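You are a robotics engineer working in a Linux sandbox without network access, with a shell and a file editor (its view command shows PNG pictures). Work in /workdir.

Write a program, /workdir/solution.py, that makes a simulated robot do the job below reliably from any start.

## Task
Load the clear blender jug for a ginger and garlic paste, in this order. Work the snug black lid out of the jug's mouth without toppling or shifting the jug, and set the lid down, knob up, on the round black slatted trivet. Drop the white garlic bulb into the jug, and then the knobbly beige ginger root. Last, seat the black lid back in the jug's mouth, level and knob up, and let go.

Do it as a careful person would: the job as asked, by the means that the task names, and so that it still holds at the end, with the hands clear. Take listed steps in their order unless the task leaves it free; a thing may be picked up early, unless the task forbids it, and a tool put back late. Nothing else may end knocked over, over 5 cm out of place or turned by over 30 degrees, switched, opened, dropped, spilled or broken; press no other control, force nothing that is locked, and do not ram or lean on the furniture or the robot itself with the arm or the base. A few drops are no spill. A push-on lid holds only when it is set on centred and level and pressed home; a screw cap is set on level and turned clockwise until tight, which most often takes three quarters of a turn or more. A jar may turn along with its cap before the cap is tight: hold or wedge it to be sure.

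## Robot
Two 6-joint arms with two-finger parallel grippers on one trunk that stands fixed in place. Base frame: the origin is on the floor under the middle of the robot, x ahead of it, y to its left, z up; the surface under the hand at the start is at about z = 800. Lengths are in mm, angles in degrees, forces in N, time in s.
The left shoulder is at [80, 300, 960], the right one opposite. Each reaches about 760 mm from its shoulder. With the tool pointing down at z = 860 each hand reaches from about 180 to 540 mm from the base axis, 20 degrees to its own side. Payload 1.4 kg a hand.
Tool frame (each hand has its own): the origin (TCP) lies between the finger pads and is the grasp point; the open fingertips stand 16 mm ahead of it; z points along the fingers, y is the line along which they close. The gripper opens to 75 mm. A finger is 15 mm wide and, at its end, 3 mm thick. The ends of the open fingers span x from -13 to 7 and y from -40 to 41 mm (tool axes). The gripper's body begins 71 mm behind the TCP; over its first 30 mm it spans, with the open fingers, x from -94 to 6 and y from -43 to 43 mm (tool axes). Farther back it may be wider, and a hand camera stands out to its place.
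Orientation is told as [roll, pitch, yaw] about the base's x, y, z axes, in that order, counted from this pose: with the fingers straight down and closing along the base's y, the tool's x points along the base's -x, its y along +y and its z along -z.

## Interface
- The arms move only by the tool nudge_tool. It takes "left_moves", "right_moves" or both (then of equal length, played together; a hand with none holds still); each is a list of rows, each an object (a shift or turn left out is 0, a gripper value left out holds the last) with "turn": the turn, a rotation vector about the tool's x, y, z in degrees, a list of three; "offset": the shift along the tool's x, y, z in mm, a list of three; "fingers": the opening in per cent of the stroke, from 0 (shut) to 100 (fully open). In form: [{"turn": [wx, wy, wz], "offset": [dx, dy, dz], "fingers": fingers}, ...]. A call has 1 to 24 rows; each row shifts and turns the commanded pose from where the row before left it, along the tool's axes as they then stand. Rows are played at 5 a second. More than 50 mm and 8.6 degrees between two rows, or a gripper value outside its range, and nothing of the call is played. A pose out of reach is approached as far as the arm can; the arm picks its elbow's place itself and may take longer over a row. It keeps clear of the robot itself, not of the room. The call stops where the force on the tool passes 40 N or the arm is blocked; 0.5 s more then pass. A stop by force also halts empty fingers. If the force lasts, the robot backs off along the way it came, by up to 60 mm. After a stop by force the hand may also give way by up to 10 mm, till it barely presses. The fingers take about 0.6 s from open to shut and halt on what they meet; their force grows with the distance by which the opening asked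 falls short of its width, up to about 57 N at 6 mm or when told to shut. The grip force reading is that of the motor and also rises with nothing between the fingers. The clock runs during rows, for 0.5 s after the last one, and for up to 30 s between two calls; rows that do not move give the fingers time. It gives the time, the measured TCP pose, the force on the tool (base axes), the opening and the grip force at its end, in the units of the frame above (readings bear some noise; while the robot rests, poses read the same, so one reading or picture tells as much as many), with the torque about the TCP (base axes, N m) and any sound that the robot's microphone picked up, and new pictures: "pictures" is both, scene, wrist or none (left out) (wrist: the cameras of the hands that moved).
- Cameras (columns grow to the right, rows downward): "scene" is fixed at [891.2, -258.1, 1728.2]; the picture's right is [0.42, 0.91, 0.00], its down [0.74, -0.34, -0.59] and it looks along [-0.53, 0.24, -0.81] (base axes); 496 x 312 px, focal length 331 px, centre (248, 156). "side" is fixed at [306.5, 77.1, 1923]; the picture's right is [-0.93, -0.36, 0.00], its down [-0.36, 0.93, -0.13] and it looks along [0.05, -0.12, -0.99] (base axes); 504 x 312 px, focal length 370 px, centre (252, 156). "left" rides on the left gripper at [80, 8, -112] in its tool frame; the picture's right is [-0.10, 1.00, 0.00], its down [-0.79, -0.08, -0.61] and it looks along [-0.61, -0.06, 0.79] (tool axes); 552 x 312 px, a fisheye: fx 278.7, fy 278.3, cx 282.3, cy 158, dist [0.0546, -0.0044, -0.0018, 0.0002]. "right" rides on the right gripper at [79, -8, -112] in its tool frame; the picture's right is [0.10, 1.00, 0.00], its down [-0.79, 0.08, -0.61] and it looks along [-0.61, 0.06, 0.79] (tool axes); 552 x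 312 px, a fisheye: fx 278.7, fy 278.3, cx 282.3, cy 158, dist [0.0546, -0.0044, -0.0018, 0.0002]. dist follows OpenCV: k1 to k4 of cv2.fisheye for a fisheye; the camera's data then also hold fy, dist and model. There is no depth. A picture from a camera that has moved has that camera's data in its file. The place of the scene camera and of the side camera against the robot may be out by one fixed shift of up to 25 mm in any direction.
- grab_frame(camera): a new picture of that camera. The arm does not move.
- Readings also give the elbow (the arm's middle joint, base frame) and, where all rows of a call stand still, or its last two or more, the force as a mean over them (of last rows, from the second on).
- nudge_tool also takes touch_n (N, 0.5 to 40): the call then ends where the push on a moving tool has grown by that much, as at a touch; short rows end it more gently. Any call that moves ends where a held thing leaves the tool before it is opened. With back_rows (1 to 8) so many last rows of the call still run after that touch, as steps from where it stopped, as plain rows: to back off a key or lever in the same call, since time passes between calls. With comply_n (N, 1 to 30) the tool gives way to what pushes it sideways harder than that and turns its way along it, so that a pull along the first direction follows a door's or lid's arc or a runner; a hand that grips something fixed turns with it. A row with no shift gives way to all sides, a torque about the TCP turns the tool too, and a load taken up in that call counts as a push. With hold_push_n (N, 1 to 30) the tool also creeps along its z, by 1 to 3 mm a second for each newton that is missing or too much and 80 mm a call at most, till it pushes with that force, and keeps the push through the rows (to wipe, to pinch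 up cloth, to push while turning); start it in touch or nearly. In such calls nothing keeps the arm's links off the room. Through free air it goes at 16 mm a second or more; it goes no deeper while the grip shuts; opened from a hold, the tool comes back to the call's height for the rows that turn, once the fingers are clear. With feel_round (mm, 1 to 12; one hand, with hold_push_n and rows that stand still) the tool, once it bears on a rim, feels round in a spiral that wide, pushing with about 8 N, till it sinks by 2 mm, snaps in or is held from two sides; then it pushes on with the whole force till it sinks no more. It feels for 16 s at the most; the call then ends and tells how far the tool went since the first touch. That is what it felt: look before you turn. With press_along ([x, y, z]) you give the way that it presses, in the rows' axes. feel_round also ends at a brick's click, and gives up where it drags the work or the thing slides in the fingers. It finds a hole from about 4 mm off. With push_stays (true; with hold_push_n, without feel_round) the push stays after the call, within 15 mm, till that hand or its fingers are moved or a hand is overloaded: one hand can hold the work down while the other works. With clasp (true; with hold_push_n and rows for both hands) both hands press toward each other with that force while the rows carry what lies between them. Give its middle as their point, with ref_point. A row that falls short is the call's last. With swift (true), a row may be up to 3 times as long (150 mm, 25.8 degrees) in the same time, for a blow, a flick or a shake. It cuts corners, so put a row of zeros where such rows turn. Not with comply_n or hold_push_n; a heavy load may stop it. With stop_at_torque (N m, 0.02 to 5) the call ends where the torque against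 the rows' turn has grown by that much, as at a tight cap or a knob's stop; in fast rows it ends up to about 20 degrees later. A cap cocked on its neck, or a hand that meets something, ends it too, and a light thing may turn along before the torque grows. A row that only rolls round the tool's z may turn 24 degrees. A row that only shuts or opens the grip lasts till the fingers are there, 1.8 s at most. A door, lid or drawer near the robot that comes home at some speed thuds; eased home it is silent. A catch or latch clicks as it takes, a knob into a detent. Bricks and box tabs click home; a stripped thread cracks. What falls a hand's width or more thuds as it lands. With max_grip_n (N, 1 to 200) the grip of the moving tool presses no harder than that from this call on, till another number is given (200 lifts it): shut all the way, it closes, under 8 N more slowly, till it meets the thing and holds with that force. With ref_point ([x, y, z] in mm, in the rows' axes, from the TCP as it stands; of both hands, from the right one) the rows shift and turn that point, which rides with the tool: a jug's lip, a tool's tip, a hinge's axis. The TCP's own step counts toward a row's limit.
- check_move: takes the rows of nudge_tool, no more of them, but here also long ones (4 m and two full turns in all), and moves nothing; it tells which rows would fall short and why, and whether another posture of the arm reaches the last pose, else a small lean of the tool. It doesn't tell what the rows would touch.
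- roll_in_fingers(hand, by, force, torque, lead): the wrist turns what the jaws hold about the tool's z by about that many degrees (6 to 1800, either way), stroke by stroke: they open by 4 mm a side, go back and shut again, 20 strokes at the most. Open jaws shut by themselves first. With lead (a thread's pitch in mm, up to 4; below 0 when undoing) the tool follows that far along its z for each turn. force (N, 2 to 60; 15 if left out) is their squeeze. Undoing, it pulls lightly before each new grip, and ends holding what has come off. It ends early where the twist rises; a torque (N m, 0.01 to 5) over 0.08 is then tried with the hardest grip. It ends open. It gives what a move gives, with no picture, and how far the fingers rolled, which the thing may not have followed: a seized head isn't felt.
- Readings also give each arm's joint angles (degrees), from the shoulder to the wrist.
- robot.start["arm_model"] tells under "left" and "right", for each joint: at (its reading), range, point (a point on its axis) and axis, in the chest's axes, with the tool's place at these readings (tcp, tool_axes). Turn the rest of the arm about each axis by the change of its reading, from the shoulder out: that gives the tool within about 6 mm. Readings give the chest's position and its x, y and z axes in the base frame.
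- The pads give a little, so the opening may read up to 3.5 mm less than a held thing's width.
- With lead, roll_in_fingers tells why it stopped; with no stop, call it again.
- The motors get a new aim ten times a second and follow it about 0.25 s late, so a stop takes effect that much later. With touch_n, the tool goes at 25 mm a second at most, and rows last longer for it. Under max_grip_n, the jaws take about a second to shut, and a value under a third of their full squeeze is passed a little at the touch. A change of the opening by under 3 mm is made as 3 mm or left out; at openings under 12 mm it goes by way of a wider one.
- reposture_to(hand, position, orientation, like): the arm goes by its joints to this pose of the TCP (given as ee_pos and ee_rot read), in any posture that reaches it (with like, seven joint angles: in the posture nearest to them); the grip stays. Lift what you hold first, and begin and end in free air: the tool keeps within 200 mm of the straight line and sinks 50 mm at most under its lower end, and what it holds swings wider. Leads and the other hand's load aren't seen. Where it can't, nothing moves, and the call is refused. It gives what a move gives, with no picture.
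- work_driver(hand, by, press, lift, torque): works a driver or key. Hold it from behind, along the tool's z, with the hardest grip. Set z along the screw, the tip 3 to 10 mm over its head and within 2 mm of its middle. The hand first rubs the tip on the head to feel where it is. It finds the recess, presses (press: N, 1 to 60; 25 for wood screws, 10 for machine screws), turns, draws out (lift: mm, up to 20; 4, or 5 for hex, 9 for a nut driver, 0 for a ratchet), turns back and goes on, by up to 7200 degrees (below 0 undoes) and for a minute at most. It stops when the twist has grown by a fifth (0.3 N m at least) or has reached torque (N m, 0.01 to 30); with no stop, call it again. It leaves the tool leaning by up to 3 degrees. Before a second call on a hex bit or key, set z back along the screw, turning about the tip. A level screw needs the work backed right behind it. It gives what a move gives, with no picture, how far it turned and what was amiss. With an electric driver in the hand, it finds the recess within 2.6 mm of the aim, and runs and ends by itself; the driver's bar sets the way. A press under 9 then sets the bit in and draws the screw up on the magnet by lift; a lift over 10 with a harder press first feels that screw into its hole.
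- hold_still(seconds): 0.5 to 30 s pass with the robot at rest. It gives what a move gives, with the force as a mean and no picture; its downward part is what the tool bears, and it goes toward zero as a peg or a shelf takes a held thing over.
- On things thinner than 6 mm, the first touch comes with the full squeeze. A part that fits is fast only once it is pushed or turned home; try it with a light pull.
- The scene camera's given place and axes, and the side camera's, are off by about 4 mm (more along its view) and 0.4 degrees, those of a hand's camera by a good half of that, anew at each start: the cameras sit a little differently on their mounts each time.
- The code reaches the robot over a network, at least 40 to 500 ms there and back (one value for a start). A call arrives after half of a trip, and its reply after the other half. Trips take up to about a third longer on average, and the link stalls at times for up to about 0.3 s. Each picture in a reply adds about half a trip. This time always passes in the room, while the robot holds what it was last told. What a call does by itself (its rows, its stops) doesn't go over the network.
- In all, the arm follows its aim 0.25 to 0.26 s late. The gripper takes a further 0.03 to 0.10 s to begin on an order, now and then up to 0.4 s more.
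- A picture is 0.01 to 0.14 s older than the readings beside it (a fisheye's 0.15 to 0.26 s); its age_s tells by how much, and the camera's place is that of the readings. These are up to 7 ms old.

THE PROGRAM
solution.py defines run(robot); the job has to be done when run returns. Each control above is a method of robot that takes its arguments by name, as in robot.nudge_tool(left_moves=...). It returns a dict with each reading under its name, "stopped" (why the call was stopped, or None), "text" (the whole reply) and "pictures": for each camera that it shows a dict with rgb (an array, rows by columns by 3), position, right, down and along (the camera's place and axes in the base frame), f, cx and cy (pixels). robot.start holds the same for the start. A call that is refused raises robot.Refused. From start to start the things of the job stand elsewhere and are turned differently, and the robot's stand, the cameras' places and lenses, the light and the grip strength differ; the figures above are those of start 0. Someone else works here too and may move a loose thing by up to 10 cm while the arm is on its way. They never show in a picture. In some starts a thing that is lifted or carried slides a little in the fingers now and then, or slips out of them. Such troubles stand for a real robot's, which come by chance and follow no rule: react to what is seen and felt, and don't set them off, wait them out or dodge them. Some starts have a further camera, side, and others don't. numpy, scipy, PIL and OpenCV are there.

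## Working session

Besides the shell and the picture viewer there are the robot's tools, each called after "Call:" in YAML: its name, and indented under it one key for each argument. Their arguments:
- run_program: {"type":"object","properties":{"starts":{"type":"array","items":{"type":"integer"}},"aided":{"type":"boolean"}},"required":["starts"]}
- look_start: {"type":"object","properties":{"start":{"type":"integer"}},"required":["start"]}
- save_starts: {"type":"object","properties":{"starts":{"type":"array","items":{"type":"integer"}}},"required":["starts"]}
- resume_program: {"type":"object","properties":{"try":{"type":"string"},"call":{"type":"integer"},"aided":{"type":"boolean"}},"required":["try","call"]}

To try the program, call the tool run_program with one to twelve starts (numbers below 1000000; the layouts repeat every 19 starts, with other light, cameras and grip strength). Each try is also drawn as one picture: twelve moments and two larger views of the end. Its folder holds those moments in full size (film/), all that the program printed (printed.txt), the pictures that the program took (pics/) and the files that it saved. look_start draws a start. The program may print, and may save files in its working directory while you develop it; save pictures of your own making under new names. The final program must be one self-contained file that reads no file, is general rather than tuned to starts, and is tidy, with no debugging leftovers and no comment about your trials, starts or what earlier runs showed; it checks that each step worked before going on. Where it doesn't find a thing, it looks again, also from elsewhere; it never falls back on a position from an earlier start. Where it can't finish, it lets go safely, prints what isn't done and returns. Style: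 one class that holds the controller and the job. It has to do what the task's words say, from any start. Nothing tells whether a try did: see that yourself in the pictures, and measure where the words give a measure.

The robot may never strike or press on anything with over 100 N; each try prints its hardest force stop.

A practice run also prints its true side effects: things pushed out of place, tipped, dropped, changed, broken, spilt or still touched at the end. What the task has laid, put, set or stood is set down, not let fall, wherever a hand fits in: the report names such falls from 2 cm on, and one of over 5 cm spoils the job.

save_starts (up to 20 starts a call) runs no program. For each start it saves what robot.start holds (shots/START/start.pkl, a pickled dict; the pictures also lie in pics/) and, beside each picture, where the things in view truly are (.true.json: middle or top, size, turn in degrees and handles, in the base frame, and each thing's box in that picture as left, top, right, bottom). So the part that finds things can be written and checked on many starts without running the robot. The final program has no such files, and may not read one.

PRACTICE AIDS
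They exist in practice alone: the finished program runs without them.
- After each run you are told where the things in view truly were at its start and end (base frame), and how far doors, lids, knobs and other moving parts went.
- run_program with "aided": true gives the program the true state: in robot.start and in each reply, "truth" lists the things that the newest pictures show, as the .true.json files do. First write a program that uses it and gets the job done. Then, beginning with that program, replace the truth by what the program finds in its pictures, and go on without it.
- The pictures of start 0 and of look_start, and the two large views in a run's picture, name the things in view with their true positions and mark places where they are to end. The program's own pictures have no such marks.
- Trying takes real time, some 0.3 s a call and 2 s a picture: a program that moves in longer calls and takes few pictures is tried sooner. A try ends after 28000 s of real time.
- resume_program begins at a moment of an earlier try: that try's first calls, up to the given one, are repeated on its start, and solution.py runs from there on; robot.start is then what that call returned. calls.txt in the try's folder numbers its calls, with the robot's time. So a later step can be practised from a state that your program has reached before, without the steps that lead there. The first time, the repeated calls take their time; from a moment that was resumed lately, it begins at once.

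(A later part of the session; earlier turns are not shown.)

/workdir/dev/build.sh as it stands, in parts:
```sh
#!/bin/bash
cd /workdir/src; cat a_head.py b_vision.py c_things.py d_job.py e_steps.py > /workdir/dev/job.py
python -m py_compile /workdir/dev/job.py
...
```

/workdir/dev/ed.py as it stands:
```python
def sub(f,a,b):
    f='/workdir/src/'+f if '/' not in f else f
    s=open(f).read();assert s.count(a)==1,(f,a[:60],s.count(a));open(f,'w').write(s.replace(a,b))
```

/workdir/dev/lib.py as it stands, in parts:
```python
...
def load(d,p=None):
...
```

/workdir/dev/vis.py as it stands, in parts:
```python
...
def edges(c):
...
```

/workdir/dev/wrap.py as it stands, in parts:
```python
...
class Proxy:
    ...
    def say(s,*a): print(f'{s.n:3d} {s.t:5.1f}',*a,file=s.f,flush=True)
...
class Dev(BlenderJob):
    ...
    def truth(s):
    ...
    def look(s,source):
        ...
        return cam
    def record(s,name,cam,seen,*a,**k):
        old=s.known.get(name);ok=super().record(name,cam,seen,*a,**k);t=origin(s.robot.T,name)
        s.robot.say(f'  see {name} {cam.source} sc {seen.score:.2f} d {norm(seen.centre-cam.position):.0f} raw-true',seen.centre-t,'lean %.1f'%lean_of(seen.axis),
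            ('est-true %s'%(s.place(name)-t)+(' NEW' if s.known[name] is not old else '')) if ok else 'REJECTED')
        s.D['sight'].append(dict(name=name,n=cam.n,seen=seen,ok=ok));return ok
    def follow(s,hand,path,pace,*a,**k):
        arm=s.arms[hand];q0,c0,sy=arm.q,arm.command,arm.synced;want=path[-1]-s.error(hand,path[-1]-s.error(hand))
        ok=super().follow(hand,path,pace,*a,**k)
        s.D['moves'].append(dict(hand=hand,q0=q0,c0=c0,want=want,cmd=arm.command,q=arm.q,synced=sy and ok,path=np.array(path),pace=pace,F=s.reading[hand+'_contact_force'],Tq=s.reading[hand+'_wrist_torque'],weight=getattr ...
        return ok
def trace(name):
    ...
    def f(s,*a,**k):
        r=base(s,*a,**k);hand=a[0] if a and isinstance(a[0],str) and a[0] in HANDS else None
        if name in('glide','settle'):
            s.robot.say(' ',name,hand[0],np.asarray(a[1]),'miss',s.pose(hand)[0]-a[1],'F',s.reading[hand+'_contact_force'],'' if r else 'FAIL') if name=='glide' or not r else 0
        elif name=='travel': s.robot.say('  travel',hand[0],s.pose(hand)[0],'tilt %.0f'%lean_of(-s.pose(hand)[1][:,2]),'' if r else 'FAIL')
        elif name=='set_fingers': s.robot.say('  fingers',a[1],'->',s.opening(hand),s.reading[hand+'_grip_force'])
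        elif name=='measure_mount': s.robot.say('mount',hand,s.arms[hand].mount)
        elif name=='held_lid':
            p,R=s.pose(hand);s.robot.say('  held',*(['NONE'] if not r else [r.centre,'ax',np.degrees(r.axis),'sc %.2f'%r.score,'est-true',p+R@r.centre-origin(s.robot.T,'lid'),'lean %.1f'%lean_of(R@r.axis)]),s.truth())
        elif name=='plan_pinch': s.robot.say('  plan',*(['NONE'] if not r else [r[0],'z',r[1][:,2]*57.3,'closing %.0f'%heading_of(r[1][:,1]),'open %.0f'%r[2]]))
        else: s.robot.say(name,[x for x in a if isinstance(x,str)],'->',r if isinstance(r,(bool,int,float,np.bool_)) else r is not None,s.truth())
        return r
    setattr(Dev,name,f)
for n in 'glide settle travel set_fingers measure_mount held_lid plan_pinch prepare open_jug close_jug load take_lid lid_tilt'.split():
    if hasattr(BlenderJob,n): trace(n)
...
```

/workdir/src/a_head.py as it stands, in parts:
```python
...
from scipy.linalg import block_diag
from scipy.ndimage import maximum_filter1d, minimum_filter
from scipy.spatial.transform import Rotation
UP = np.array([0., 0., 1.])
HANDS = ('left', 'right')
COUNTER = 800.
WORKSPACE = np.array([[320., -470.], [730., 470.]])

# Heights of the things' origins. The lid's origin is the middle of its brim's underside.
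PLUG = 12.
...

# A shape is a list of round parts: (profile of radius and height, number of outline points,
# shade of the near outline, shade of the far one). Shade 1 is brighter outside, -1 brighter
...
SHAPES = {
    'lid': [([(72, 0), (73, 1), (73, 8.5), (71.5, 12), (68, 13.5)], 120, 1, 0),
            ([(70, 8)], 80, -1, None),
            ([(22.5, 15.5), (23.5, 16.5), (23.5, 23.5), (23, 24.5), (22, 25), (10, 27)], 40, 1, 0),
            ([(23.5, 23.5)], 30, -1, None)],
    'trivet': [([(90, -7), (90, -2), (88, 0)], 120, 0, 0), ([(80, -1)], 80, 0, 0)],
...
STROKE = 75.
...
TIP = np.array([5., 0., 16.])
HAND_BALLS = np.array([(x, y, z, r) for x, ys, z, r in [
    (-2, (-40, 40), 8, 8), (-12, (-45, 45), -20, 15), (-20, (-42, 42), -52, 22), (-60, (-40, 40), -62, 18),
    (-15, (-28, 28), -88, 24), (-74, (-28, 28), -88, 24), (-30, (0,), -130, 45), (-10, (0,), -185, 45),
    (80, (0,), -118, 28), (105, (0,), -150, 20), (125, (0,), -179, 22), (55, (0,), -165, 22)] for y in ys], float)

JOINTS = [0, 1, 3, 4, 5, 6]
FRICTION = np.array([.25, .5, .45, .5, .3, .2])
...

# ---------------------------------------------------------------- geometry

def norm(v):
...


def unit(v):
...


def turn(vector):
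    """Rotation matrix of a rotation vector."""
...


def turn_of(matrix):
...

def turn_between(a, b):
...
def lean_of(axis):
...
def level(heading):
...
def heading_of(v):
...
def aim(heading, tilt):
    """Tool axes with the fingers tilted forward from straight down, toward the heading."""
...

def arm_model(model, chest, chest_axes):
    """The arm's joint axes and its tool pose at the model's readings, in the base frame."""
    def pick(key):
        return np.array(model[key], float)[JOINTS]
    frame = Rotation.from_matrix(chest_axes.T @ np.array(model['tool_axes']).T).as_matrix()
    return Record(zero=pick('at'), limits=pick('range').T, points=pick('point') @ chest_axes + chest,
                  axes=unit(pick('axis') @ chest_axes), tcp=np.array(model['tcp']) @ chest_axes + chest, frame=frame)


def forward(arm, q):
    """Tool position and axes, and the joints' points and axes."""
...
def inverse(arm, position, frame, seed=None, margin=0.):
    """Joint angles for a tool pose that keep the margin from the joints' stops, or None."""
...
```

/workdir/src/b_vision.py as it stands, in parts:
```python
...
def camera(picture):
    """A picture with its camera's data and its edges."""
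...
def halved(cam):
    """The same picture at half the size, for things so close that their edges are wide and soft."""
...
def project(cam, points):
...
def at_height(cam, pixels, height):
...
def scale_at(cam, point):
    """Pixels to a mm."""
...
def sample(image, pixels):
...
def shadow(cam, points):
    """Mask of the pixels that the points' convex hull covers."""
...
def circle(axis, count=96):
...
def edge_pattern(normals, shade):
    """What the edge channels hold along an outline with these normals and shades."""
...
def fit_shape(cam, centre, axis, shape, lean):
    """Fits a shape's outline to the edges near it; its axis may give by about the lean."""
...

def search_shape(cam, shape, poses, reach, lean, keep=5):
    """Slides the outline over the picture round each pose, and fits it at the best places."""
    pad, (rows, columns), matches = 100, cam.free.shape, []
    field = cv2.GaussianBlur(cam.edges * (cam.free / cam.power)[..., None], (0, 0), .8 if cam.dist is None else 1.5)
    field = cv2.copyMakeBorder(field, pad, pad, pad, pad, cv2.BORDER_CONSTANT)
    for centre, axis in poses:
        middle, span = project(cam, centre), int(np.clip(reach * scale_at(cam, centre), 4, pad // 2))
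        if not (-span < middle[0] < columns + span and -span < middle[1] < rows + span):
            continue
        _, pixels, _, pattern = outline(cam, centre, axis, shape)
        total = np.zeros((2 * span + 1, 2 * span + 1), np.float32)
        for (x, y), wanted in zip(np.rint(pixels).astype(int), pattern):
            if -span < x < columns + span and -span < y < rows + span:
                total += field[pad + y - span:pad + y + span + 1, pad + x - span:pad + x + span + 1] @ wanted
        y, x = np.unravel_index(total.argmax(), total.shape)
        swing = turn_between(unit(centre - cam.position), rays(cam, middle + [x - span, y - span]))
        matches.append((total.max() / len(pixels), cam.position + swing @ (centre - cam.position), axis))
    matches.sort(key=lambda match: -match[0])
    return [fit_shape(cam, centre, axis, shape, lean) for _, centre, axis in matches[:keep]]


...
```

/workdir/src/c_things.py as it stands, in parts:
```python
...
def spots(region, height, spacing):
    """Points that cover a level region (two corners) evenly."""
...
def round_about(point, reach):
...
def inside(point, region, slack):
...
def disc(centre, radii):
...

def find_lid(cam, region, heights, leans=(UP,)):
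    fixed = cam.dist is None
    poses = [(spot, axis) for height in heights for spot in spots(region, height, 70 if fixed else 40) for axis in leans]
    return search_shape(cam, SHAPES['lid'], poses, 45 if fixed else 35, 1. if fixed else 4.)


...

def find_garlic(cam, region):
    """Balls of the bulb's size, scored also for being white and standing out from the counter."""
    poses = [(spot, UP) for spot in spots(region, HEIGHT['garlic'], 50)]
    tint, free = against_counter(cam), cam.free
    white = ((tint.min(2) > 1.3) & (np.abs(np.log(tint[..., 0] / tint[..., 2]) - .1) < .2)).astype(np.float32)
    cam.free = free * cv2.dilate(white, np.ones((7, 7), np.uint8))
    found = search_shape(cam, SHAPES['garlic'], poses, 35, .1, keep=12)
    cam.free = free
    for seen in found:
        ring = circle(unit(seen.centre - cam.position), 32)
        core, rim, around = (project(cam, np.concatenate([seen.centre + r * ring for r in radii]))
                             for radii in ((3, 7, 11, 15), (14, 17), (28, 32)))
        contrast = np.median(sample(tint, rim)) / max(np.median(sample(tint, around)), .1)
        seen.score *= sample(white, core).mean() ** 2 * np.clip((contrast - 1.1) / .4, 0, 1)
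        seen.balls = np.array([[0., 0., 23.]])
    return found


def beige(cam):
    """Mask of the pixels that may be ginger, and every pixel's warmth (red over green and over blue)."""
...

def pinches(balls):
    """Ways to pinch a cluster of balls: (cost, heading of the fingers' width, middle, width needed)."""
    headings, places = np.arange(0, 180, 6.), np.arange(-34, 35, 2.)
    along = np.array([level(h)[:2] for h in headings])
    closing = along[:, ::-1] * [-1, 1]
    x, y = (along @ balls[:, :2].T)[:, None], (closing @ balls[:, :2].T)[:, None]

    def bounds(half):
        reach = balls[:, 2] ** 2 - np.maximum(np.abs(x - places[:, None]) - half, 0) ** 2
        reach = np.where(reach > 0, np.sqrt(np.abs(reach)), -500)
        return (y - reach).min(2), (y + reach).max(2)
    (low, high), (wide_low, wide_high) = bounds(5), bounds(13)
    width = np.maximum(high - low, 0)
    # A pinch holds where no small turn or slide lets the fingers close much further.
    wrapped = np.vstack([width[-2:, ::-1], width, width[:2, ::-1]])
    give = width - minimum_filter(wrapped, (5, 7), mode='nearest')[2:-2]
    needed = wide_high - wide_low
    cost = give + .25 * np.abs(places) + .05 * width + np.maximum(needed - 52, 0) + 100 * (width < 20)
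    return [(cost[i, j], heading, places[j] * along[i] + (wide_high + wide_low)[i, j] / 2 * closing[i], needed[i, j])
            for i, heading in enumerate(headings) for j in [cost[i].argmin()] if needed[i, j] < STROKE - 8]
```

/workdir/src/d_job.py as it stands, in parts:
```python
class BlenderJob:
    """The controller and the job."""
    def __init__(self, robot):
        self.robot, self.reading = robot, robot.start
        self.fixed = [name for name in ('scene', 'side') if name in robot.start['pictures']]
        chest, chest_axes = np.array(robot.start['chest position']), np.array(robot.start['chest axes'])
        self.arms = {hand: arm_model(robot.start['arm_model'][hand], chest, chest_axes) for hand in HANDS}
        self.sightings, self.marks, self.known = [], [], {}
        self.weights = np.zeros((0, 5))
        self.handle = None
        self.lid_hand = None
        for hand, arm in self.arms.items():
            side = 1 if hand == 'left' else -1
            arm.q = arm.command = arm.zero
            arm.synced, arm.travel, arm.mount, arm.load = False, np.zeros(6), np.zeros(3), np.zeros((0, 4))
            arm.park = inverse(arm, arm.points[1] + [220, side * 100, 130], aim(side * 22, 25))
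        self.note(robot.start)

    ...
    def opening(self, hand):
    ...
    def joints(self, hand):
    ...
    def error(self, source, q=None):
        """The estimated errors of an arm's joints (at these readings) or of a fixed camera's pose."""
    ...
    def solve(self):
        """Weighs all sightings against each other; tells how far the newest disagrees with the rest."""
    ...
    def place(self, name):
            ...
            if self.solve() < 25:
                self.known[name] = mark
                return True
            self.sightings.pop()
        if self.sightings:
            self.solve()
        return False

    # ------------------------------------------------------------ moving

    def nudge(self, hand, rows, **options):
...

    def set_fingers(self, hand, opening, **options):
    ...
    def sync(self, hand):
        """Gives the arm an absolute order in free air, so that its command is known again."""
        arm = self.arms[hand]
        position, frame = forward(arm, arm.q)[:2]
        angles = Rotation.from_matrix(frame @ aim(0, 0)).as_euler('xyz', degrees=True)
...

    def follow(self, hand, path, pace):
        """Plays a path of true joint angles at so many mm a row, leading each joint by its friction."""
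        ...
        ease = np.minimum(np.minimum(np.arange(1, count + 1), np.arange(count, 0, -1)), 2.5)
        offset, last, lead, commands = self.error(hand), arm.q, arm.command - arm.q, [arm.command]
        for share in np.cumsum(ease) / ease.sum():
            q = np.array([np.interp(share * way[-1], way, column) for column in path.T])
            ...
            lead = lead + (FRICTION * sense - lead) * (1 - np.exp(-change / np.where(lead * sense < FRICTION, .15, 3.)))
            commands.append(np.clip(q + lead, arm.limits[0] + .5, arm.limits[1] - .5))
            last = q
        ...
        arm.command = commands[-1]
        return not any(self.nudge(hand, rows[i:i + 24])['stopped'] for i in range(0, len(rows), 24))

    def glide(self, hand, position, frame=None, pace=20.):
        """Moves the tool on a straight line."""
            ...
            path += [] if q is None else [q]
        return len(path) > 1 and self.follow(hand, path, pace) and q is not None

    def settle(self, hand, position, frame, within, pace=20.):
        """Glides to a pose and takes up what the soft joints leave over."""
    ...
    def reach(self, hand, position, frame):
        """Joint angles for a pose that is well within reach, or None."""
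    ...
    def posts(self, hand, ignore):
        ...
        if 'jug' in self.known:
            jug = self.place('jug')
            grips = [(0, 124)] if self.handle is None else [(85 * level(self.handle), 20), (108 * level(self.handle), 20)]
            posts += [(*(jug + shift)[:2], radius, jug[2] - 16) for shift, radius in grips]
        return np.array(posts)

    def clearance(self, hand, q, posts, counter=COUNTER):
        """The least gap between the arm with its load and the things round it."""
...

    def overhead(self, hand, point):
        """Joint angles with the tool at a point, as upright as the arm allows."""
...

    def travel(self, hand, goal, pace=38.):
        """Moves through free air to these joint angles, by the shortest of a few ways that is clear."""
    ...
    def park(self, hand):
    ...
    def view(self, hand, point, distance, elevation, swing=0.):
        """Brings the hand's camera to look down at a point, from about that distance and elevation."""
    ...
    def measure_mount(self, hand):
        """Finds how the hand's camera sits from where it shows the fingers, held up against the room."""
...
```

```bash
cd /workdir/dev; python - <<'E'
from ed import sub
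H='a_head.py'
sub(H,"(73, 8.5), (71.5, 12), (68, 13.5)]","(73, 10), (72, 12.5), (69.5, 13.5)]")
sub(H,"(23.5, 23.5), (23, 24.5), (22, 25), (10, 27)]","(23.5, 23.5), (22.6, 25.6), (20.5, 26.5), (10, 27)]")
sub(H,"([(23.5, 23.5)], 30, -1, None)],","([(23.5, 23)], 30, -1, None)],\n    'jug': [([(48, -26), (48, 0)], 80, 1, None), ([(48, 0)], 60, -1, None), ([(29, 1)], 50, -1, -1)],")
sub(H,"from scipy.ndimage import maximum_filter1d, minimum_filter","from scipy.ndimage import minimum_filter")
s=open('/workdir/src/'+H).read()
a=s.index("# Heights of the things'");b=s.index("# A shape is a list")
s=s[:a]+"""# Heights of the things' origins: the jug's mouth, the trivet's top and the food's middle. The
# lid's origin is the middle of its brim's underside; its plug reaches down from there.
HEIGHT = {'jug': COUNTER + 205, 'trivet': COUNTER + 18, 'garlic': COUNTER + 20, 'ginger': COUNTER + 15}
COLLAR = COUNTER + 26
PLUG = 12.
KNOB_FOOT = 14.5
LID_SEATS = {'jug': HEIGHT['jug'], 'trivet': HEIGHT['trivet'] + PLUG, 'counter': COUNTER + PLUG}
WEIGHT = {'lid': .8, 'garlic': .35, 'ginger': .45}

# The middle line of the jug's handle: radius, and height from the mouth.
HANDLE = np.array([(70, -123), (98, -124), (108, -112), (108, -87), (108, -63), (108, -38), (98, -27), (74, -24)])

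"""+s[b:]
a=s.index("JOINTS = ");b=s.index("# ---------------------------------------------------------------- geometry")
s=s[:a]+"""# The six moving joints: their friction (degrees of lag) and softness (degrees for a N m).
JOINTS = [0, 1, 3, 4, 5, 6]
FRICTION = np.array([.18, .55, .58, .33, .25, .25])
SOFTNESS = np.array([.72, .72, .72, 5.7, 5.7, 5.7])

# How far the joints and the fixed cameras may be off their readings, and how well a picture
# places each thing (sideways in mm, in range as a share of it, and in lean).
OFFSET_SPREAD = np.array([1.5, 1.5, 1.5, 2.5, 2.5, 2.5])
SAG_SPREAD = np.array([.3, .5, .5, .5, .4, .4])
PLAY_SPREAD = np.array([.25, .15, .15, .2, .3, .3])
MOUNT_SPREAD = np.array([14., 14., 14., .5, .5, .5])
SIGHT_NOISE = {'lid': (.4, .015, 1.5), 'jug': (1, .03, 90), 'trivet': (1, .02, 3), 'garlic': (1, .04, 90), 'ginger': (2, 1, 90)}

# The score that confirms a thing at its known place, and the one that finds it at a new place.
SCORES = {'lid': (.33, .42), 'jug': (.36, .45), 'trivet': (.28, .35), 'garlic': (.45, .58), 'ginger': (.3, .42)}

LID_LIFT = 48.
CARRY_HEIGHT = HEIGHT['jug'] + 90
PRESS = 6.
FOOD_GRIP = 30.
TRIES = 5


"""+s[b:]
open('/workdir/src/'+H,'w').write(s)

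V='b_vision.py'
sub(V,"""    pad, (rows, columns), matches = 100, cam.free.shape, []
    field = cv2.GaussianBlur(cam.edges * (cam.free / cam.power)[..., None], (0, 0), .8 if cam.dist is None else 1.5)
    field = cv2.copyMakeBorder(field, pad, pad, pad, pad, cv2.BORDER_CONSTANT)
""","""    pad, (rows, columns), matches = 100, cam.free.shape, []
    field = cv2.copyMakeBorder(edge_field(cam), pad, pad, pad, pad, cv2.BORDER_CONSTANT)
""")
sub(V,"def search_shape(","""def edge_field(cam):
    \"\"\"The edges with the weak ones raised to the strong, and widened a little.\"\"\"
    return cv2.GaussianBlur(cam.edges * (cam.free / cam.power)[..., None], (0, 0), .8 if cam.dist is None else 1.5)


def search_shape(""")
C='c_things.py'
s=open('/workdir/src/'+C).read()
a=s.index("def find_lid");b=s.index("def find_garlic")
s=s[:a]+'''def grain(cam, points):
    """How strongly the edges at these points run one way, as slats do."""
    pixels = project(cam, points)
    free = sample(cam.free, pixels)
    return norm(free @ sample(cam.edges[..., :2] / cam.power[..., None], pixels)) / max(free.sum(), .3 * len(free))


def find_lid(cam, region, heights, axes=(UP,)):
    """Round things with the lid's brim and knob, scored also for a smooth top."""
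    fixed = cam.dist is None
    poses = [(spot, axis) for height in heights for spot in spots(region, height, 70 if fixed else 40) for axis in axes]
    if scale_at(cam, np.mean([spot for spot, _ in poses], 0)) > 1.4:
        cam = halved(cam)
    found = search_shape(cam, SHAPES['lid'], poses, 45 if fixed else 35, 1. if fixed else 4.)
    for seen in found if fixed else ():
        seen.score *= np.clip(1.4 - 2 * grain(cam, disc(seen.centre + 12 * UP, range(32, 62, 6))), .3, 1)
    return found


def find_jug(cam, region):
    """The clear jug shows by its black collar and the steel hub on top of that."""
    return search_shape(cam, SHAPES['jug'], [(spot, UP) for spot in spots(region, COLLAR, 50)], 35, .3)


def handle_votes(cam, mouth, axis):
    """For each five degrees round the jug, how much the picture looks like its handle there."""
    line = np.concatenate([np.linspace(a, b, 4, endpoint=False) for a, b in zip(HANDLE, HANDLE[1:])])
    field, votes = edge_field(cam), []
    for heading in range(0, 360, 5):
        points = mouth + line @ np.array([level(heading), UP]) @ turn_between(UP, axis).T
        pixels = project(cam, points)
        normals = unit(np.gradient(pixels, axis=0))[:, ::-1] * [1, -1]
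        half, pattern = 9.5 * scale_at(cam, points.mean(0)), edge_pattern(normals, np.zeros(len(line)))
        votes.append(np.min([(sample(field, pixels + side * normals) * pattern).sum(1) for side in (half, -half)], 0).clip(0).mean())
    return np.array(votes)


def find_trivet(cam, region):
    """Round things of the trivet's size, scored also for parallel slats."""
    poses = [(spot, UP) for spot in spots(region, HEIGHT['trivet'], 60)]
    found = search_shape(cam, SHAPES['trivet'], poses, 45, 1. if cam.dist is None else 3., keep=8)
    for seen in found:
        seen.score *= min(1, grain(cam, disc(seen.centre, range(10, 70, 6))) / .45)
    return found


'''+s[b:]
s=s.replace("def find_garlic(cam, region):","def find_garlic(cam, region, height=HEIGHT['garlic']):").replace("spots(region, HEIGHT['garlic'], 50)","spots(region, height, 50)")
a=s.index("def pinches")
s=s[:a]+'''def shows_in_jug(cam, name, mouth):
    """Whether the picture shows this food inside the jug."""
    floor = np.r_[mouth[:2], COLLAR]
    if name == 'garlic':
        balls = [seen.centre for seen in find_garlic(cam, round_about(floor, 45), COLLAR + 22) if seen.score > .45]
        return any(norm(at_height(cam, project(cam, ball), COLLAR + 22)[:2] - floor[:2]) < 48 for ball in balls)
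    within = shadow(cam, np.vstack([disc(floor, [48]), disc(floor + 80 * UP, [55])]))
    return (beige(cam)[0] * within * cam.free).sum() / scale_at(cam, floor) ** 2 > 700


'''+s[a:]
open('/workdir/src/'+C,'w').write(s)

D='d_job.py'
sub(D,"""        self.sightings, self.marks, self.known = [], [], {}
        self.weights = np.zeros((0, 5))
        self.handle = None
        self.lid_hand = None
""","""        self.sightings, self.weights, self.known = [], np.zeros((0, 5)), {}
        self.lid_hand, self.lid_seats, self.lid_axis = None, ['jug'], UP
        self.seating_shift, self.released = np.zeros(3), set()
""")
sub(D,"arm.synced, arm.travel, arm.mount, arm.load = False, np.zeros(6), np.zeros(3), np.zeros((0, 4))","arm.synced, arm.travel, arm.mount = False, np.zeros(6), np.zeros(3)\n            arm.load, arm.weight = np.zeros((0, 4)), 0.")
s=open('/workdir/src/'+D).read()
a=s.index("    def record(");b=s.index("    # ------------------------------------------------------------ moving")
s=s[:a]+'''    def record(self, name, cam, seen, height, mark):
        """Takes in a sighting of a marked place, unless it disagrees with the others.

        With a height, what was seen is taken to stand upright at that height.
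        """
        sight, distance = unit(seen.centre - cam.position), norm(seen.centre - cam.position)
        hinges, pivots = (cam.hinges, cam.pivots) if cam.source in HANDS else (np.eye(3), cam.position)
        effect = np.radians(np.hstack([np.cross(hinges, seen.centre - pivots), np.cross(hinges, seen.axis)[:, :2]]).T)
        if cam.source not in HANDS:
            effect = np.hstack([np.eye(5, 3), effect])
        sideways, ranging, leaning = SIGHT_NOISE[name]
        noise = block_diag((sideways + .003 * distance) ** 2 * np.eye(3) + (ranging * distance) ** 2 * np.outer(sight, sight),
                           np.radians(leaning if height and cam.source in HANDS else 90) ** 2 * np.eye(2))
        value = np.r_[seen.centre - [*mark.prior[:2], height or mark.prior[2]], seen.axis[:2]] - effect @ cam.error
        self.sightings.append(Record(source=cam.source, q=cam.q, travel=cam.travel, mark=mark, effect=effect, value=value, noise=noise))
        weights = self.weights
        if self.solve() > 25:
            self.sightings.pop()
            self.weights = weights
            return False
        self.known[name] = mark
        return True

    def take_in(self, name, cam, seen, may_move):
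        """Records a sighting at the thing's known place or, if it may have moved, at a new one."""
        height = COLLAR if name == 'jug' else HEIGHT.get(name)
        if name == 'lid':
            height = min((LID_SEATS[seat] for seat in self.lid_seats), key=lambda height: abs(height - seen.centre[2]))
        askew = name == 'lid' and len(self.lid_seats) > 1 and (lean_of(seen.axis) > 3.5 or abs(seen.centre[2] - height) > 5)
        height, origin = (None, None) if askew else (height, HEIGHT.get(name, height))
        old = self.known.get(name)
        marks = [old] if old is not None and old.origin == origin and seen.score > SCORES[name][0] else []
        if may_move and seen.score > SCORES[name][1]:
            marks.append(Record(origin=origin, prior=np.r_[seen.centre[:2], origin or seen.centre[2]],
                                spread=np.array([100, 100, 100 if askew else 1.5]), votes=np.zeros(72)))
        if not any(self.record(name, cam, seen, height, mark) for mark in marks):
            return False
        if name == 'lid':
            self.lid_axis = seen.axis if askew else UP
        if origin == HEIGHT['jug']:
            self.known['jug'] = self.known[name]
            self.known['jug'].votes += handle_votes(cam, seen.centre + (origin - height) * seen.axis, seen.axis)
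        return True

'''+s[b:]
s=s.replace("""        offset, last, lead, commands = self.error(hand), arm.q, arm.command - arm.q, [arm.command]
""","""        offset, last, commands = self.error(hand), arm.q, [arm.command]
        lead = np.clip(arm.command - arm.q - self.sag(hand, arm.q), -2.5 * FRICTION, 2.5 * FRICTION)
""").replace("np.clip(q + lead, arm.limits","np.clip(q + lead + self.sag(hand, q), arm.limits")
s=s.replace("    def follow(",'''    def sag(self, hand, q):
        """How far each joint has to be led for the tool to bear its weight."""
        position, _, pivots, hinges = forward(self.arms[hand], q)
        return SOFTNESS * self.arms[hand].weight * np.cross(hinges, position - pivots)[:, 2] / 1000

    def follow(''')
s=s.replace("""            jug = self.place('jug')
            grips = [(0, 124)] if self.handle is None else [(85 * level(self.handle), 20), (108 * level(self.handle), 20)]
""","""            jug, votes = self.place('jug'), self.known['jug'].votes
            handle = level(5 * votes.argmax())
            rival = np.roll(votes, -votes.argmax())[6:-5].max()
            grips = [(85 * handle, 20), (108 * handle, 20)] if votes.max() > 1.4 * rival else [(0, 124)]
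""")
a=s.index("    def clearance(");b=s.index("    def overhead(")
s=s[:a]+'''    def hand_balls(self, hand, position, frame):
        balls = np.vstack([HAND_BALLS, self.arms[hand].load])
        return np.c_[position + balls[:, :3] @ frame.T, balls[:, 3]]

    def clearance(self, hand, q, posts, counter=COUNTER):
        """The least gap between the arm with its load and the things round it."""
        arm = self.arms[hand]
        position, frame, pivots, _ = forward(arm, q)
        balls = self.hand_balls(hand, position, frame)
        upper_arm = norm(balls[:, None, :3] - np.linspace(pivots[1], pivots[2], 6)).min(1) - balls[:, 3] - 25
        forearm = np.c_[np.vstack([np.linspace(pivots[2], pivots[3], 5)[2:], pivots[4]]), [42] * 4]
        balls = np.vstack([balls, forearm])
        trunk = np.maximum(balls[:, 0] - arm.points[1][0] - 60, balls[:, 2] - arm.points[1][2]) - balls[:, 3]
        return min(least_gap(balls, posts, counter), trunk.min(), upper_arm.min())

'''+s[b:]
s=s.replace("""        arm = self.arms[hand]
        if norm(self.joints(hand) - arm.park) > 12 and not""","""        arm = self.arms[hand]
        if not len(arm.load) and norm(self.joints(hand) - arm.park) > 12 and not""")
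open('/workdir/src/'+D,'w').write(s)
sub(H,"def arm_model(",'''def least_gap(balls, posts, floor):
    """The least gap between balls (x, y, z, radius) and a floor with posts (x, y, radius, top)."""
    beside, above = norm(balls[:, None, :2] - posts[:, :2]) - posts[:, 2], balls[:, 2:3] - posts[:, 3]
    gaps = np.where((beside > 0) & (above > 0), np.hypot(beside, above), np.maximum(beside, above)).min(1)
    return (np.minimum(gaps, balls[:, 2] - floor) - balls[:, 3]).min()


def arm_model(''')
E
cat > ../src/e_steps.py <<'E'
    def spot(self, cam, name, region):
        """What may be the thing in a region of a picture, the likeliest first."""
        if name == 'lid':
            axes = [UP] + [turn(8 * level(heading)) @ UP for heading in range(0, 360, 90) if len(self.lid_seats) > 1 and cam.source in HANDS]
            found = find_lid(cam, region, [LID_SEATS[seat] for seat in self.lid_seats], axes)
        else:
            found = {'jug': find_jug, 'trivet': find_trivet, 'garlic': find_garlic, 'ginger': find_ginger}[name](cam, region)
        if name in ('garlic', 'ginger') and 'jug' in self.known:
            found = [seen for seen in found if norm(at_height(cam, project(cam, seen.centre), COLLAR + 10)[:2] - self.place('jug')[:2]) > 58]
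        return sorted(found, key=lambda seen: -seen.score)

    def sight(self, cam, name, guess):
        """Looks for a thing where it should be and, failing that, round there; takes in what it finds."""
        found = self.spot(cam, name, round_about(guess, 10))[:1]
        if not found or found[0].score < SCORES[name][1] + .1:
            found += self.spot(cam, name, round_about(guess, 130))[:1]
        return next((seen for seen in sorted(found, key=lambda seen: -seen.score) if self.take_in(name, cam, seen, True)), None)

    def confirm(self, name):
        """Whether a fixed camera shows the thing still at its known place."""
        for source in self.fixed:
            cam = self.look(source)
            if any(self.take_in(name, cam, seen, False) for seen in self.spot(cam, name, round_about(self.place(name), 10))[:1]):
                return True
        return False

    def hints(self, name):
        """Places where a thing may be: its last one, then what the fixed cameras show, then the hands'."""
        if name in self.known:
            yield self.place(name)
        for hand in HANDS:
            self.park(hand)
        heights = [LID_SEATS[seat] for seat in self.lid_seats] if name == 'lid' else [COLLAR if name == 'jug' else HEIGHT[name]]

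        def candidates(cam, region):
            return [Record(point=at_height(cam, project(cam, seen.centre), min(heights, key=lambda z: abs(z - seen.centre[2]))),
                           score=seen.score, source=cam.source) for seen in self.spot(cam, name, region) if seen.score > .2]
        found, tried = [hint for source in self.fixed for hint in candidates(self.look(source), WORKSPACE)], []
        for hint in found:
            hint.votes = hint.score + max([0] + [o.score for o in found if o.source != hint.source and norm(o.point - hint.point) < 50])
        for hint in sorted(found, key=lambda hint: -hint.votes):
            if len(tried) < 3 and all(norm(hint.point - point) > 60 for point in tried):
                tried.append(hint.point)
                yield hint.point
        for point in spots(WORKSPACE, max(heights), 240):
            hand = self.nearest_hand(point)
            self.park(HANDS[hand == 'left'])
            cam = self.view(hand, point, 400, 45) if point[2] > COLLAR + 100 else self.view(hand, point, 480, 62)
            for hint in candidates(cam, round_about(point, 200))[:1] if cam else ():
                if hint.score > SCORES[name][0] and inside(hint.point, WORKSPACE, 60):
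                    yield hint.point

    def nearest_hand(self, point):
        return min(HANDS, key=lambda hand: norm(point - self.arms[hand].points[1]) + 1000 * len(self.arms[hand].load))

    def locate(self, name, hand=None):
        """Finds a thing with a hand's camera. Gives the hand that looks at it and the sighting."""
        for point in self.hints(name):
            looker = hand or self.nearest_hand(point)
            self.park(HANDS[looker == 'left'])
            if name == 'jug':
                cam = self.view(looker, np.r_[point[:2], COLLAR + 30], 380, 42)
            else:
                cam = self.view(looker, point, *((340, 35) if point[2] > COLLAR + 100 else (300, 55)))
            seen = cam and self.sight(cam, name, point)
            if seen:
                return looker, seen
        return None, None

    def recheck(self, name):
        """Makes sure of a target's place while one hand waits with its load."""
        if self.confirm(name):
            return True
        hand, seen = self.locate(name)
        if seen:
            self.park(hand)
        return bool(seen)

    def let_go(self, hand):
        """Opens the hand and draws it back."""
        arm = self.arms[hand]
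        self.set_fingers(hand, STROKE)
        arm.load, arm.weight = np.zeros((0, 4)), 0.
        position, frame = self.pose(hand)
        self.glide(hand, position + 30 * UP - 35 * frame[:, 2], frame, 10)

    # ------------------------------------------------------------ the lid

    def seat_of(self, name):
        return self.place(name) + (LID_SEATS[name] - HEIGHT[name]) * UP

    def outward(self, hand, point):
        return heading_of(point - self.arms[hand].points[0])

    def knob_grip(self, hand, centre, axis, tilt):
        """The tool's pose with the fingertips down beside the knob of a lid."""
        heading, lean = self.outward(hand, centre), turn_between(UP, axis)
        frame = lean @ aim(heading, tilt)
        return centre + lean @ (KNOB_FOOT * UP + 2 * level(heading)) - frame @ TIP, frame

    def lid_tilt(self, hand, target):
        """The least tilt of the tool with which it can hold the lid on and over its place and the target."""
        poses = [(centre + lift * UP, axis) for centre, axis in ((self.place('lid'), self.lid_axis), (target, UP)) for lift in (0, LID_LIFT)]
        return next((tilt for tilt in range(40, 72, 2)
                     if all(self.reach(hand, *self.knob_grip(hand, *pose, tilt)) is not None for pose in poses)), None)

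    def holds_knob(self, hand):
        return 40 < self.opening(hand) < 58

    def held_lid(self, hand, guess):
        """The held lid's centre and axis in the tool frame, as its camera shows them near a guess."""
        cam = halved(self.look(hand))
        position, frame = self.pose(hand)
        pivots = [frame @ turn([0, angle, 0]) for angle in (0, -8, 8, -16, 16)]
        poses = [(position + frame @ TIP + pivot @ (guess.centre - TIP), pivot @ guess.axis) for pivot in pivots]
        found = [fit_shape(cam, *poses[0], SHAPES['lid'], 6.)] + search_shape(cam, SHAPES['lid'], poses, 12, 6., 3)
        seen = max(found, key=lambda seen: seen.score)
        if seen.score < .3:
            return guess
        return Record(centre=frame.T @ (seen.centre - position), axis=frame.T @ seen.axis, score=seen.score)

    def take_lid(self, hand, target):
        """Grips the lid by its knob and draws it straight up. Gives its pose in the tool frame, or None."""
        arm = self.arms[hand]
        tilt = self.locate('lid', hand)[1] and self.lid_tilt(hand, target)
        if not tilt:
            return None
        start, views = self.place('lid'), []
        for gap in (90, 45, 16):
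            position, frame = self.knob_grip(hand, self.place('lid'), self.lid_axis, tilt)
            hover = position + gap * unit(.7 * UP - level(heading_of(frame[:, 2])))
            q = inverse(arm, hover, frame)
            if q is None or not (self.glide(hand, hover, frame) if views else self.travel(hand, q)):
                return None
            views.append(self.sight(self.look(hand), 'lid', self.place('lid')))
            if norm(self.place('lid') - start) > 20:
                return None
        if not any(views[1:]):
            return None
        centre = self.place('lid')
        position, frame = self.knob_grip(hand, centre, self.lid_axis, tilt)
        if not (self.settle(hand, position + 5 * UP, frame, 1.5, 8) and self.settle(hand, position, frame, 1.5, 4)):
            return None
        self.set_fingers(hand, 0, max_grip_n=200)
        if not self.holds_knob(hand):
            self.let_go(hand)
            return None
        position, frame = self.pose(hand)
        held = self.held_lid(hand, Record(centre=frame.T @ (centre - position), axis=frame.T @ self.lid_axis))
        arm.load = np.c_[held.centre + 58 * circle(held.axis, 12), [16] * 12]
        arm.weight, self.lid_seats = WEIGHT['lid'], list(LID_SEATS)
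        del self.known['lid']
        if self.glide(hand, position + 20 * UP, frame, 3) and self.glide(hand, position + LID_LIFT * UP, frame, 8) and self.holds_knob(hand):
            return held
        self.glide(hand, position, frame, 6)
        self.let_go(hand)
        return None

    def lid_pose(self, hand, held, centre):
        """The tool's pose that has the held lid level, with its centre at a point."""
        frame = self.pose(hand)[1]
        frame = turn_between(frame @ held.axis, UP) @ frame
        frame = turn([0, 0, self.outward(hand, centre) - heading_of(frame[:, 2])]) @ frame
        return centre - frame @ held.centre, frame

    def lid_shaft(self, hand, held, centre):
        """Where the lid goes up and down near a low place: short of it, clear of what may overhang the far side."""
        heading, posts = self.outward(hand, centre), self.posts(hand, ())
        for back, aside in product((50, 80, 25, 0), (0, 40, -40)):
            foot = np.r_[centre[:2], LID_SEATS['trivet'] + LID_LIFT] - back * level(heading) + aside * level(heading + 90)
            shaft = np.linspace(foot, [*foot[:2], HEIGHT['jug'] + LID_LIFT], 4)
            stops = [inverse(self.arms[hand], *self.lid_pose(hand, held, point)) for point in shaft]
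            if all(q is not None and self.clearance(hand, q, posts) > 12 for q in stops):
                return list(shaft[[0, -1]])
        return [np.r_[centre[:2], height + LID_LIFT] for height in (LID_SEATS['trivet'], HEIGHT['jug'])]

    def carry_lid(self, hand, held, seat):
        """Carries the lid level to just above a seat, over the jug's height unless both ends are near and low."""
        position, frame = self.pose(hand)
        here = position + frame @ held.centre
        low, stops = [point[2] < HEIGHT['jug'] - 20 for point in (here, seat)], []
        if not (all(low) and norm((seat - here)[:2]) < 160):
            stops += self.lid_shaft(hand, held, here) if low[0] else [np.r_[here[:2], HEIGHT['jug'] + LID_LIFT]]
            stops += self.lid_shaft(hand, held, seat)[::-1] if low[1] else []
        stops += [] if stops and low[1] else [seat + LID_LIFT * UP]
        return all(self.glide(hand, *self.lid_pose(hand, held, stop), 28) and self.holds_knob(hand) for stop in stops)

    def lower_lid(self, hand, held, seat, within):
        """Lowers the lid onto a seat till that bears it, and presses it home if it has sunk all the way."""
        self.settle(hand, *self.lid_pose(hand, held, seat + 28 * UP), 2.5, 12)
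        held = self.held_lid(hand, held)
        if not (self.holds_knob(hand) and self.settle(hand, *self.lid_pose(hand, held, seat + 17 * UP), within, 5)):
            return False
        pose = self.lid_pose(hand, held, seat)
        self.glide(hand, *pose, 3)
        for push in (1.5, PRESS) if seat[2] > HEIGHT['jug'] - 20 else (1.5,):
            self.arms[hand].weight = -push
            self.glide(hand, *pose, 3)
            if self.pose(hand)[0][2] > pose[0][2] + 5:
                break
        self.arms[hand].weight = 0.
        self.follow(hand, [self.joints(hand)] * 2, 3, slack=True)
        self.let_go(hand)
        return True

    def rescue_lid(self, hand, held):
        """After a carry that failed: sets the lid down on the trivet if it is still held."""
        seat = self.seat_of('trivet')
        if not (self.holds_knob(hand) and self.carry_lid(hand, held, seat) and self.lower_lid(hand, held, seat, 3)):
            position, frame = self.pose(hand)
            if self.holds_knob(hand):
                self.glide(hand, position + (LID_SEATS['counter'] - (position + frame @ held.centre)[2]) * UP, frame, 8, touch_n=8)
            self.let_go(hand)

    def lid_lies_on(self, hand, name):
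        """Looks whether the lid lies level, knob up and centred on the trivet, or home in the jug."""
        seat = self.seat_of(name)
        for gap in (50, 110):
            position, frame = self.knob_grip(hand, seat, UP, lean_of(-self.pose(hand)[1][:, 2]))
            self.glide(hand, position + gap * unit(.6 * UP - level(heading_of(frame[:, 2]))), frame)
            cam = self.look(hand)
            seen = next(iter(self.spot(cam, 'lid', round_about(seat, 10))), None)
            if seen and seen.score > SCORES['lid'][0]:
                miss = seen.centre - seat
                sideways, upward, lean = (6, 3.5, 3) if name == 'jug' else (22, 6, 5)
                lies = norm(miss[:2]) < sideways and abs(miss[2]) < upward and lean_of(seen.axis) < lean
                if lies:
                    self.lid_seats = [name]
                elif name == 'jug' and lean_of(seen.axis) > 2:
                    self.seating_shift += 3 * unit(seen.axis * [1, 1, 0])
                self.take_in('lid', cam, seen, True)
                return lies
        return False

    def move_lid(self, onto):
        """Takes the lid from where it lies and sets it on the trivet or into the jug."""
        hand = self.lid_hand
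        held = self.locate(onto, hand)[1] and self.take_lid(hand, self.seat_of(onto))
        if not held:
            return False
        for _ in range(3):
            seat = self.seat_of(onto)
            if not (self.carry_lid(hand, held, seat) and self.recheck(onto)):
                break
            if norm(self.seat_of(onto) - seat) < 15:
                seat, within = (self.seat_of(onto) + self.seating_shift, 1.2) if onto == 'jug' else (self.seat_of(onto), 3)
                if self.lower_lid(hand, held, seat, within):
                    return self.lid_lies_on(hand, onto)
                break
        self.rescue_lid(hand, held)
        return False

    # ------------------------------------------------------------ the food

    def plan_pinch(self, hand, name, balls, near):
        """The best pinch that is in reach and clear, and close to a frame if one is given."""
        posts, centre, options = self.posts(hand, (name,)), self.place(name), []
        outward = self.outward(hand, centre)
        leans = [(turn(-lean * level(outward + 90)) @ turn(aside * level(outward)), .1 * abs(lean - 10) + .1 * abs(aside))
                 for lean, aside in product(range(-20, 46, 5), (0, -12, 12, -24, 24))]
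        for (cost, heading, middle, width), flip in product(pinches(balls), (-360, -180, 0)):
            for lean, effort in leans if abs(heading + flip - outward) < 110 else ():
                frame = lean @ aim(heading + flip, 0)
                total = cost + effort + .04 * abs(heading + flip - outward) + (5 if name == 'garlic' else 20) * abs(frame[2, 1])
                options.append((total + (0 if near is None else 7 * norm((frame - near).ravel())), frame, middle, width))
        for _, frame, middle, width in sorted(options, key=lambda option: option[0]):
            tips = COUNTER + 4 + abs(frame[2, 1]) * width / 2 + 5 * abs(frame[2, 0])
            position = centre + [*middle, 0] + frame[:, 2] * ((tips - centre[2]) / frame[2, 2] - TIP[2])
            hover = position + 75 * unit(UP - frame[:, 2])
            if norm(hover - 180 * frame[:, 2] - self.arms[hand].points[1]) > 580:
                continue
            if min(least_gap(self.hand_balls(hand, point, frame), posts, COUNTER - 25) for point in (position, hover)) < 10:
                continue
            if all(q is not None and self.clearance(hand, q, posts, COUNTER - 25) > 10
                   for point in (hover, position) for q in [self.reach(hand, point, frame)]):
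                return Record(position=position, frame=frame, hover=hover, opening=min(width + 26, STROKE))
        return None

    def holds_food(self, hand):
        return self.opening(hand) > 14

    def pick(self, name):
        """Pinches a piece of food and lifts it. Gives the hand and its pinch, or None twice."""
        hand, seen = self.locate(name)
        pinch = None
        for _ in range(4):
            pinch = seen and self.plan_pinch(hand, name, seen.balls, pinch and pinch.frame)
            if not pinch:
                return None, None
            here, frame = self.pose(hand)
            if norm(here - pinch.hover) < 30 and norm(turn_of(pinch.frame @ frame.T)) < 25:
                break
            seen = self.travel(hand, self.reach(hand, pinch.hover, pinch.frame)) and self.sight(self.look(hand), name, self.place(name))
        else:
            return None, None
        self.set_fingers(hand, pinch.opening)
        if not (self.settle(hand, (pinch.position + pinch.hover) / 2, pinch.frame, 4, 15) and self.settle(hand, pinch.position, pinch.frame, 4, 10)):
            self.let_go(hand)
            return None, None
        self.set_fingers(hand, 0, max_grip_n=FOOD_GRIP)
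        position, frame = self.pose(hand)
        arm = self.arms[hand]
        centres = self.place(name) + seen.balls * [1, 1, 0]
        arm.load, arm.weight = np.c_[(centres - position) @ frame, seen.balls[:, 2]], WEIGHT[name]
        pinch.middle = frame.T @ (self.place(name) - position)
        if self.holds_food(hand) and self.glide(hand, pinch.hover, frame, 12) and self.holds_food(hand):
            del self.known[name]
            return hand, pinch
        self.put_back(hand, pinch)
        return None, None

    def put_back(self, hand, pinch):
        """After a carry that failed: sets the food down where it was, if it is still held."""
        if self.holds_food(hand):
            if norm(self.pose(hand)[0] - pinch.position) > 90:
                self.travel(hand, self.reach(hand, pinch.hover, pinch.frame), 25)
            self.glide(hand, pinch.position, pinch.frame, 10)
        self.let_go(hand)

    def carry_food(self, hand, pinch):
        """Brings the held food high over the jug's mouth."""
        for _ in range(3):
            jug = self.place('jug')
            q = self.overhead(hand, np.r_[jug[:2], CARRY_HEIGHT])
            if q is None or not (self.travel(hand, q, 25) and self.holds_food(hand) and self.recheck('jug')):
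                return False
            if norm(self.place('jug') - jug) < 15:
                frame = self.pose(hand)[1]
                return self.settle(hand, np.r_[self.place('jug')[:2], CARRY_HEIGHT - 20] - frame @ pinch.middle, frame, 5, 15)
        return False

    def lies_in_jug(self, name):
        """Looks into the jug from the side for a piece of food, with one hand and then the other."""
        for hand in sorted(HANDS, key=lambda hand: hand == self.lid_hand):
            self.park(HANDS[hand == 'left'])
            cam = self.view(hand, np.r_[self.place('jug')[:2], COLLAR + 30], 380, 42)
            if cam and shows_in_jug(cam, name, self.place('jug')):
                return True
        return False

    def drop_in(self, name):
        """Picks a piece of food off the counter and drops it through the jug's mouth."""
        hand, pinch = self.pick(name)
        if not hand:
            return name in self.released and self.lies_in_jug(name)
        self.released.add(name)
        if not self.carry_food(hand, pinch):
            self.put_back(hand, pinch)
            return False
        position, frame = self.pose(hand)
        load, self.arms[hand].load = self.arms[hand].load, np.zeros((0, 4))
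        posts = self.posts(hand, ())
        depth = next((depth for depth in range(60, 0, -5) if least_gap(self.hand_balls(hand, position - depth * UP, frame), posts, COUNTER) > 6), 0)
        self.arms[hand].load = load
        self.glide(hand, position - depth * UP, frame, 10)
        self.let_go(hand)
        return self.lies_in_jug(name)

    # ------------------------------------------------------------ the job

    def prepare(self):
        """Lifts the hands off the counter and measures how their cameras sit."""
        for hand in HANDS:
            self.glide(hand, self.pose(hand)[0] + 90 * UP, pace=30)
        for hand in HANDS:
            self.set_fingers(hand, STROKE)
            self.measure_mount(hand)

    def survey(self):
        """Sights the closed jug with every camera, which ties them all to one frame, and picks the lid's hand."""
        first = self.locate('lid')[0]
        if not first:
            return False
        for hand in sorted(HANDS, key=lambda hand: hand != first):
            if hand != first and not self.locate('lid', hand)[1]:
                return False
            cam = self.view(hand, self.place('lid'), 240, 28)
            if cam:
                self.sight(cam, 'lid', self.place('lid'))
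            self.park(hand)
        for source in self.fixed:
            cam = self.look(source)
            for seen in self.spot(cam, 'lid', round_about(self.place('lid'), 10))[:1]:
                self.take_in('lid', cam, seen, False)
        self.lid_hand = self.locate('trivet')[0]
        return self.lid_hand is not None

    def run(self):
        steps = [('finding the jug and the trivet', self.survey),
                 ('setting the lid on the trivet', lambda: self.move_lid('trivet')),
                 ('dropping the garlic into the jug', lambda: self.drop_in('garlic')),
                 ('dropping the ginger into the jug', lambda: self.drop_in('ginger')),
                 ('seating the lid in the jug', lambda: self.move_lid('jug'))]
        self.prepare()
        while steps and any(steps[0][1]() for _ in range(TRIES)):
            steps.pop(0)
        for hand in HANDS:
            self.park(hand)
        print('Not done: ' + '; '.join(label for label, _ in steps) + '.' if steps else 'The jug is loaded and closed.')


def run(robot):
    BlenderJob(robot).run()
E
python - <<'E'
from ed import sub
D='d_job.py'
sub(D,"def follow(self, hand, path, pace):","def follow(self, hand, path, pace, slack=False, **options):")
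sub(D,"-2.5 * FRICTION, 2.5 * FRICTION)\n","-2.5 * FRICTION, 2.5 * FRICTION) * (not slack)\n")
sub(D,"self.nudge(hand, rows[i:i + 24])['stopped']","self.nudge(hand, rows[i:i + 24], **options)['stopped']")
sub(D,"def glide(self, hand, position, frame=None, pace=20.):","def glide(self, hand, position, frame=None, pace=20., **options):")
sub(D,"self.follow(hand, path, pace) and q is not None","self.follow(hand, path, pace, **options) and q is not None")
W='/workdir/dev/wrap.py'
s=open(W).read()
a=s.index("    def record(");b=s.index("    def follow(")
s=s[:a]+'''    def take_in(s,name,cam,seen,*a,**k):
        old=s.known.get(name);ok=super().take_in(name,cam,seen,*a,**k);t=origin(s.robot.T,name)
        hv=''
        if ok and 'jug' in s.known and s.known[name] is s.known['jug']:
            v=s.known['jug'].votes;hv='handle %d(%s) %.2f/%.2f'%((5*v.argmax()+180)%360-180,s.robot.T.get('blender jug',{}).get('yaw'),v.max(),np.roll(v,-v.argmax())[6:-5].max())
        s.robot.say(f'  see {name} {cam.source} sc {seen.score:.2f} d {norm(seen.centre-cam.position):.0f} raw-true',seen.centre-t+[0,0,179*(name=='jug')],'lean %.1f'%lean_of(seen.axis),
            ('est-true %s'%(s.place(name)-t)+(' NEW' if s.known[name] is not old else '')) if ok else 'REJECTED',hv)
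        s.D['sight'].append(dict(name=name,n=cam.n,seen=seen,ok=ok));return ok
'''+s[b:]
s=s.replace("[r[0],'z',r[1][:,2]*57.3,'closing %.0f'%heading_of(r[1][:,1]),'open %.0f'%r[2]]","[r.position,'z',r.frame[:,2]*57.3,'closing %.0f'%heading_of(r.frame[:,1]),'open %.0f'%r.opening]")
s=s.replace("'sc %.2f'%r.score","'sc %.2f'%getattr(r,'score',0)")
s=s.replace("prepare open_jug close_jug load take_lid lid_tilt","survey move_lid drop_in take_lid lid_tilt lies_in_jug lid_lies_on recheck confirm carry_lid lower_lid rescue_lid put_back carry_food")
s=s.replace("r if isinstance(r,(bool,int,float,np.bool_)) else r is not None,s.truth())","r if isinstance(r,(bool,int,float,np.bool_)) else r is not None,s.truth() if 'lid' in name else '')")
open(W,'w').write(s)
E
./build.sh
```

```text
(no output)
```

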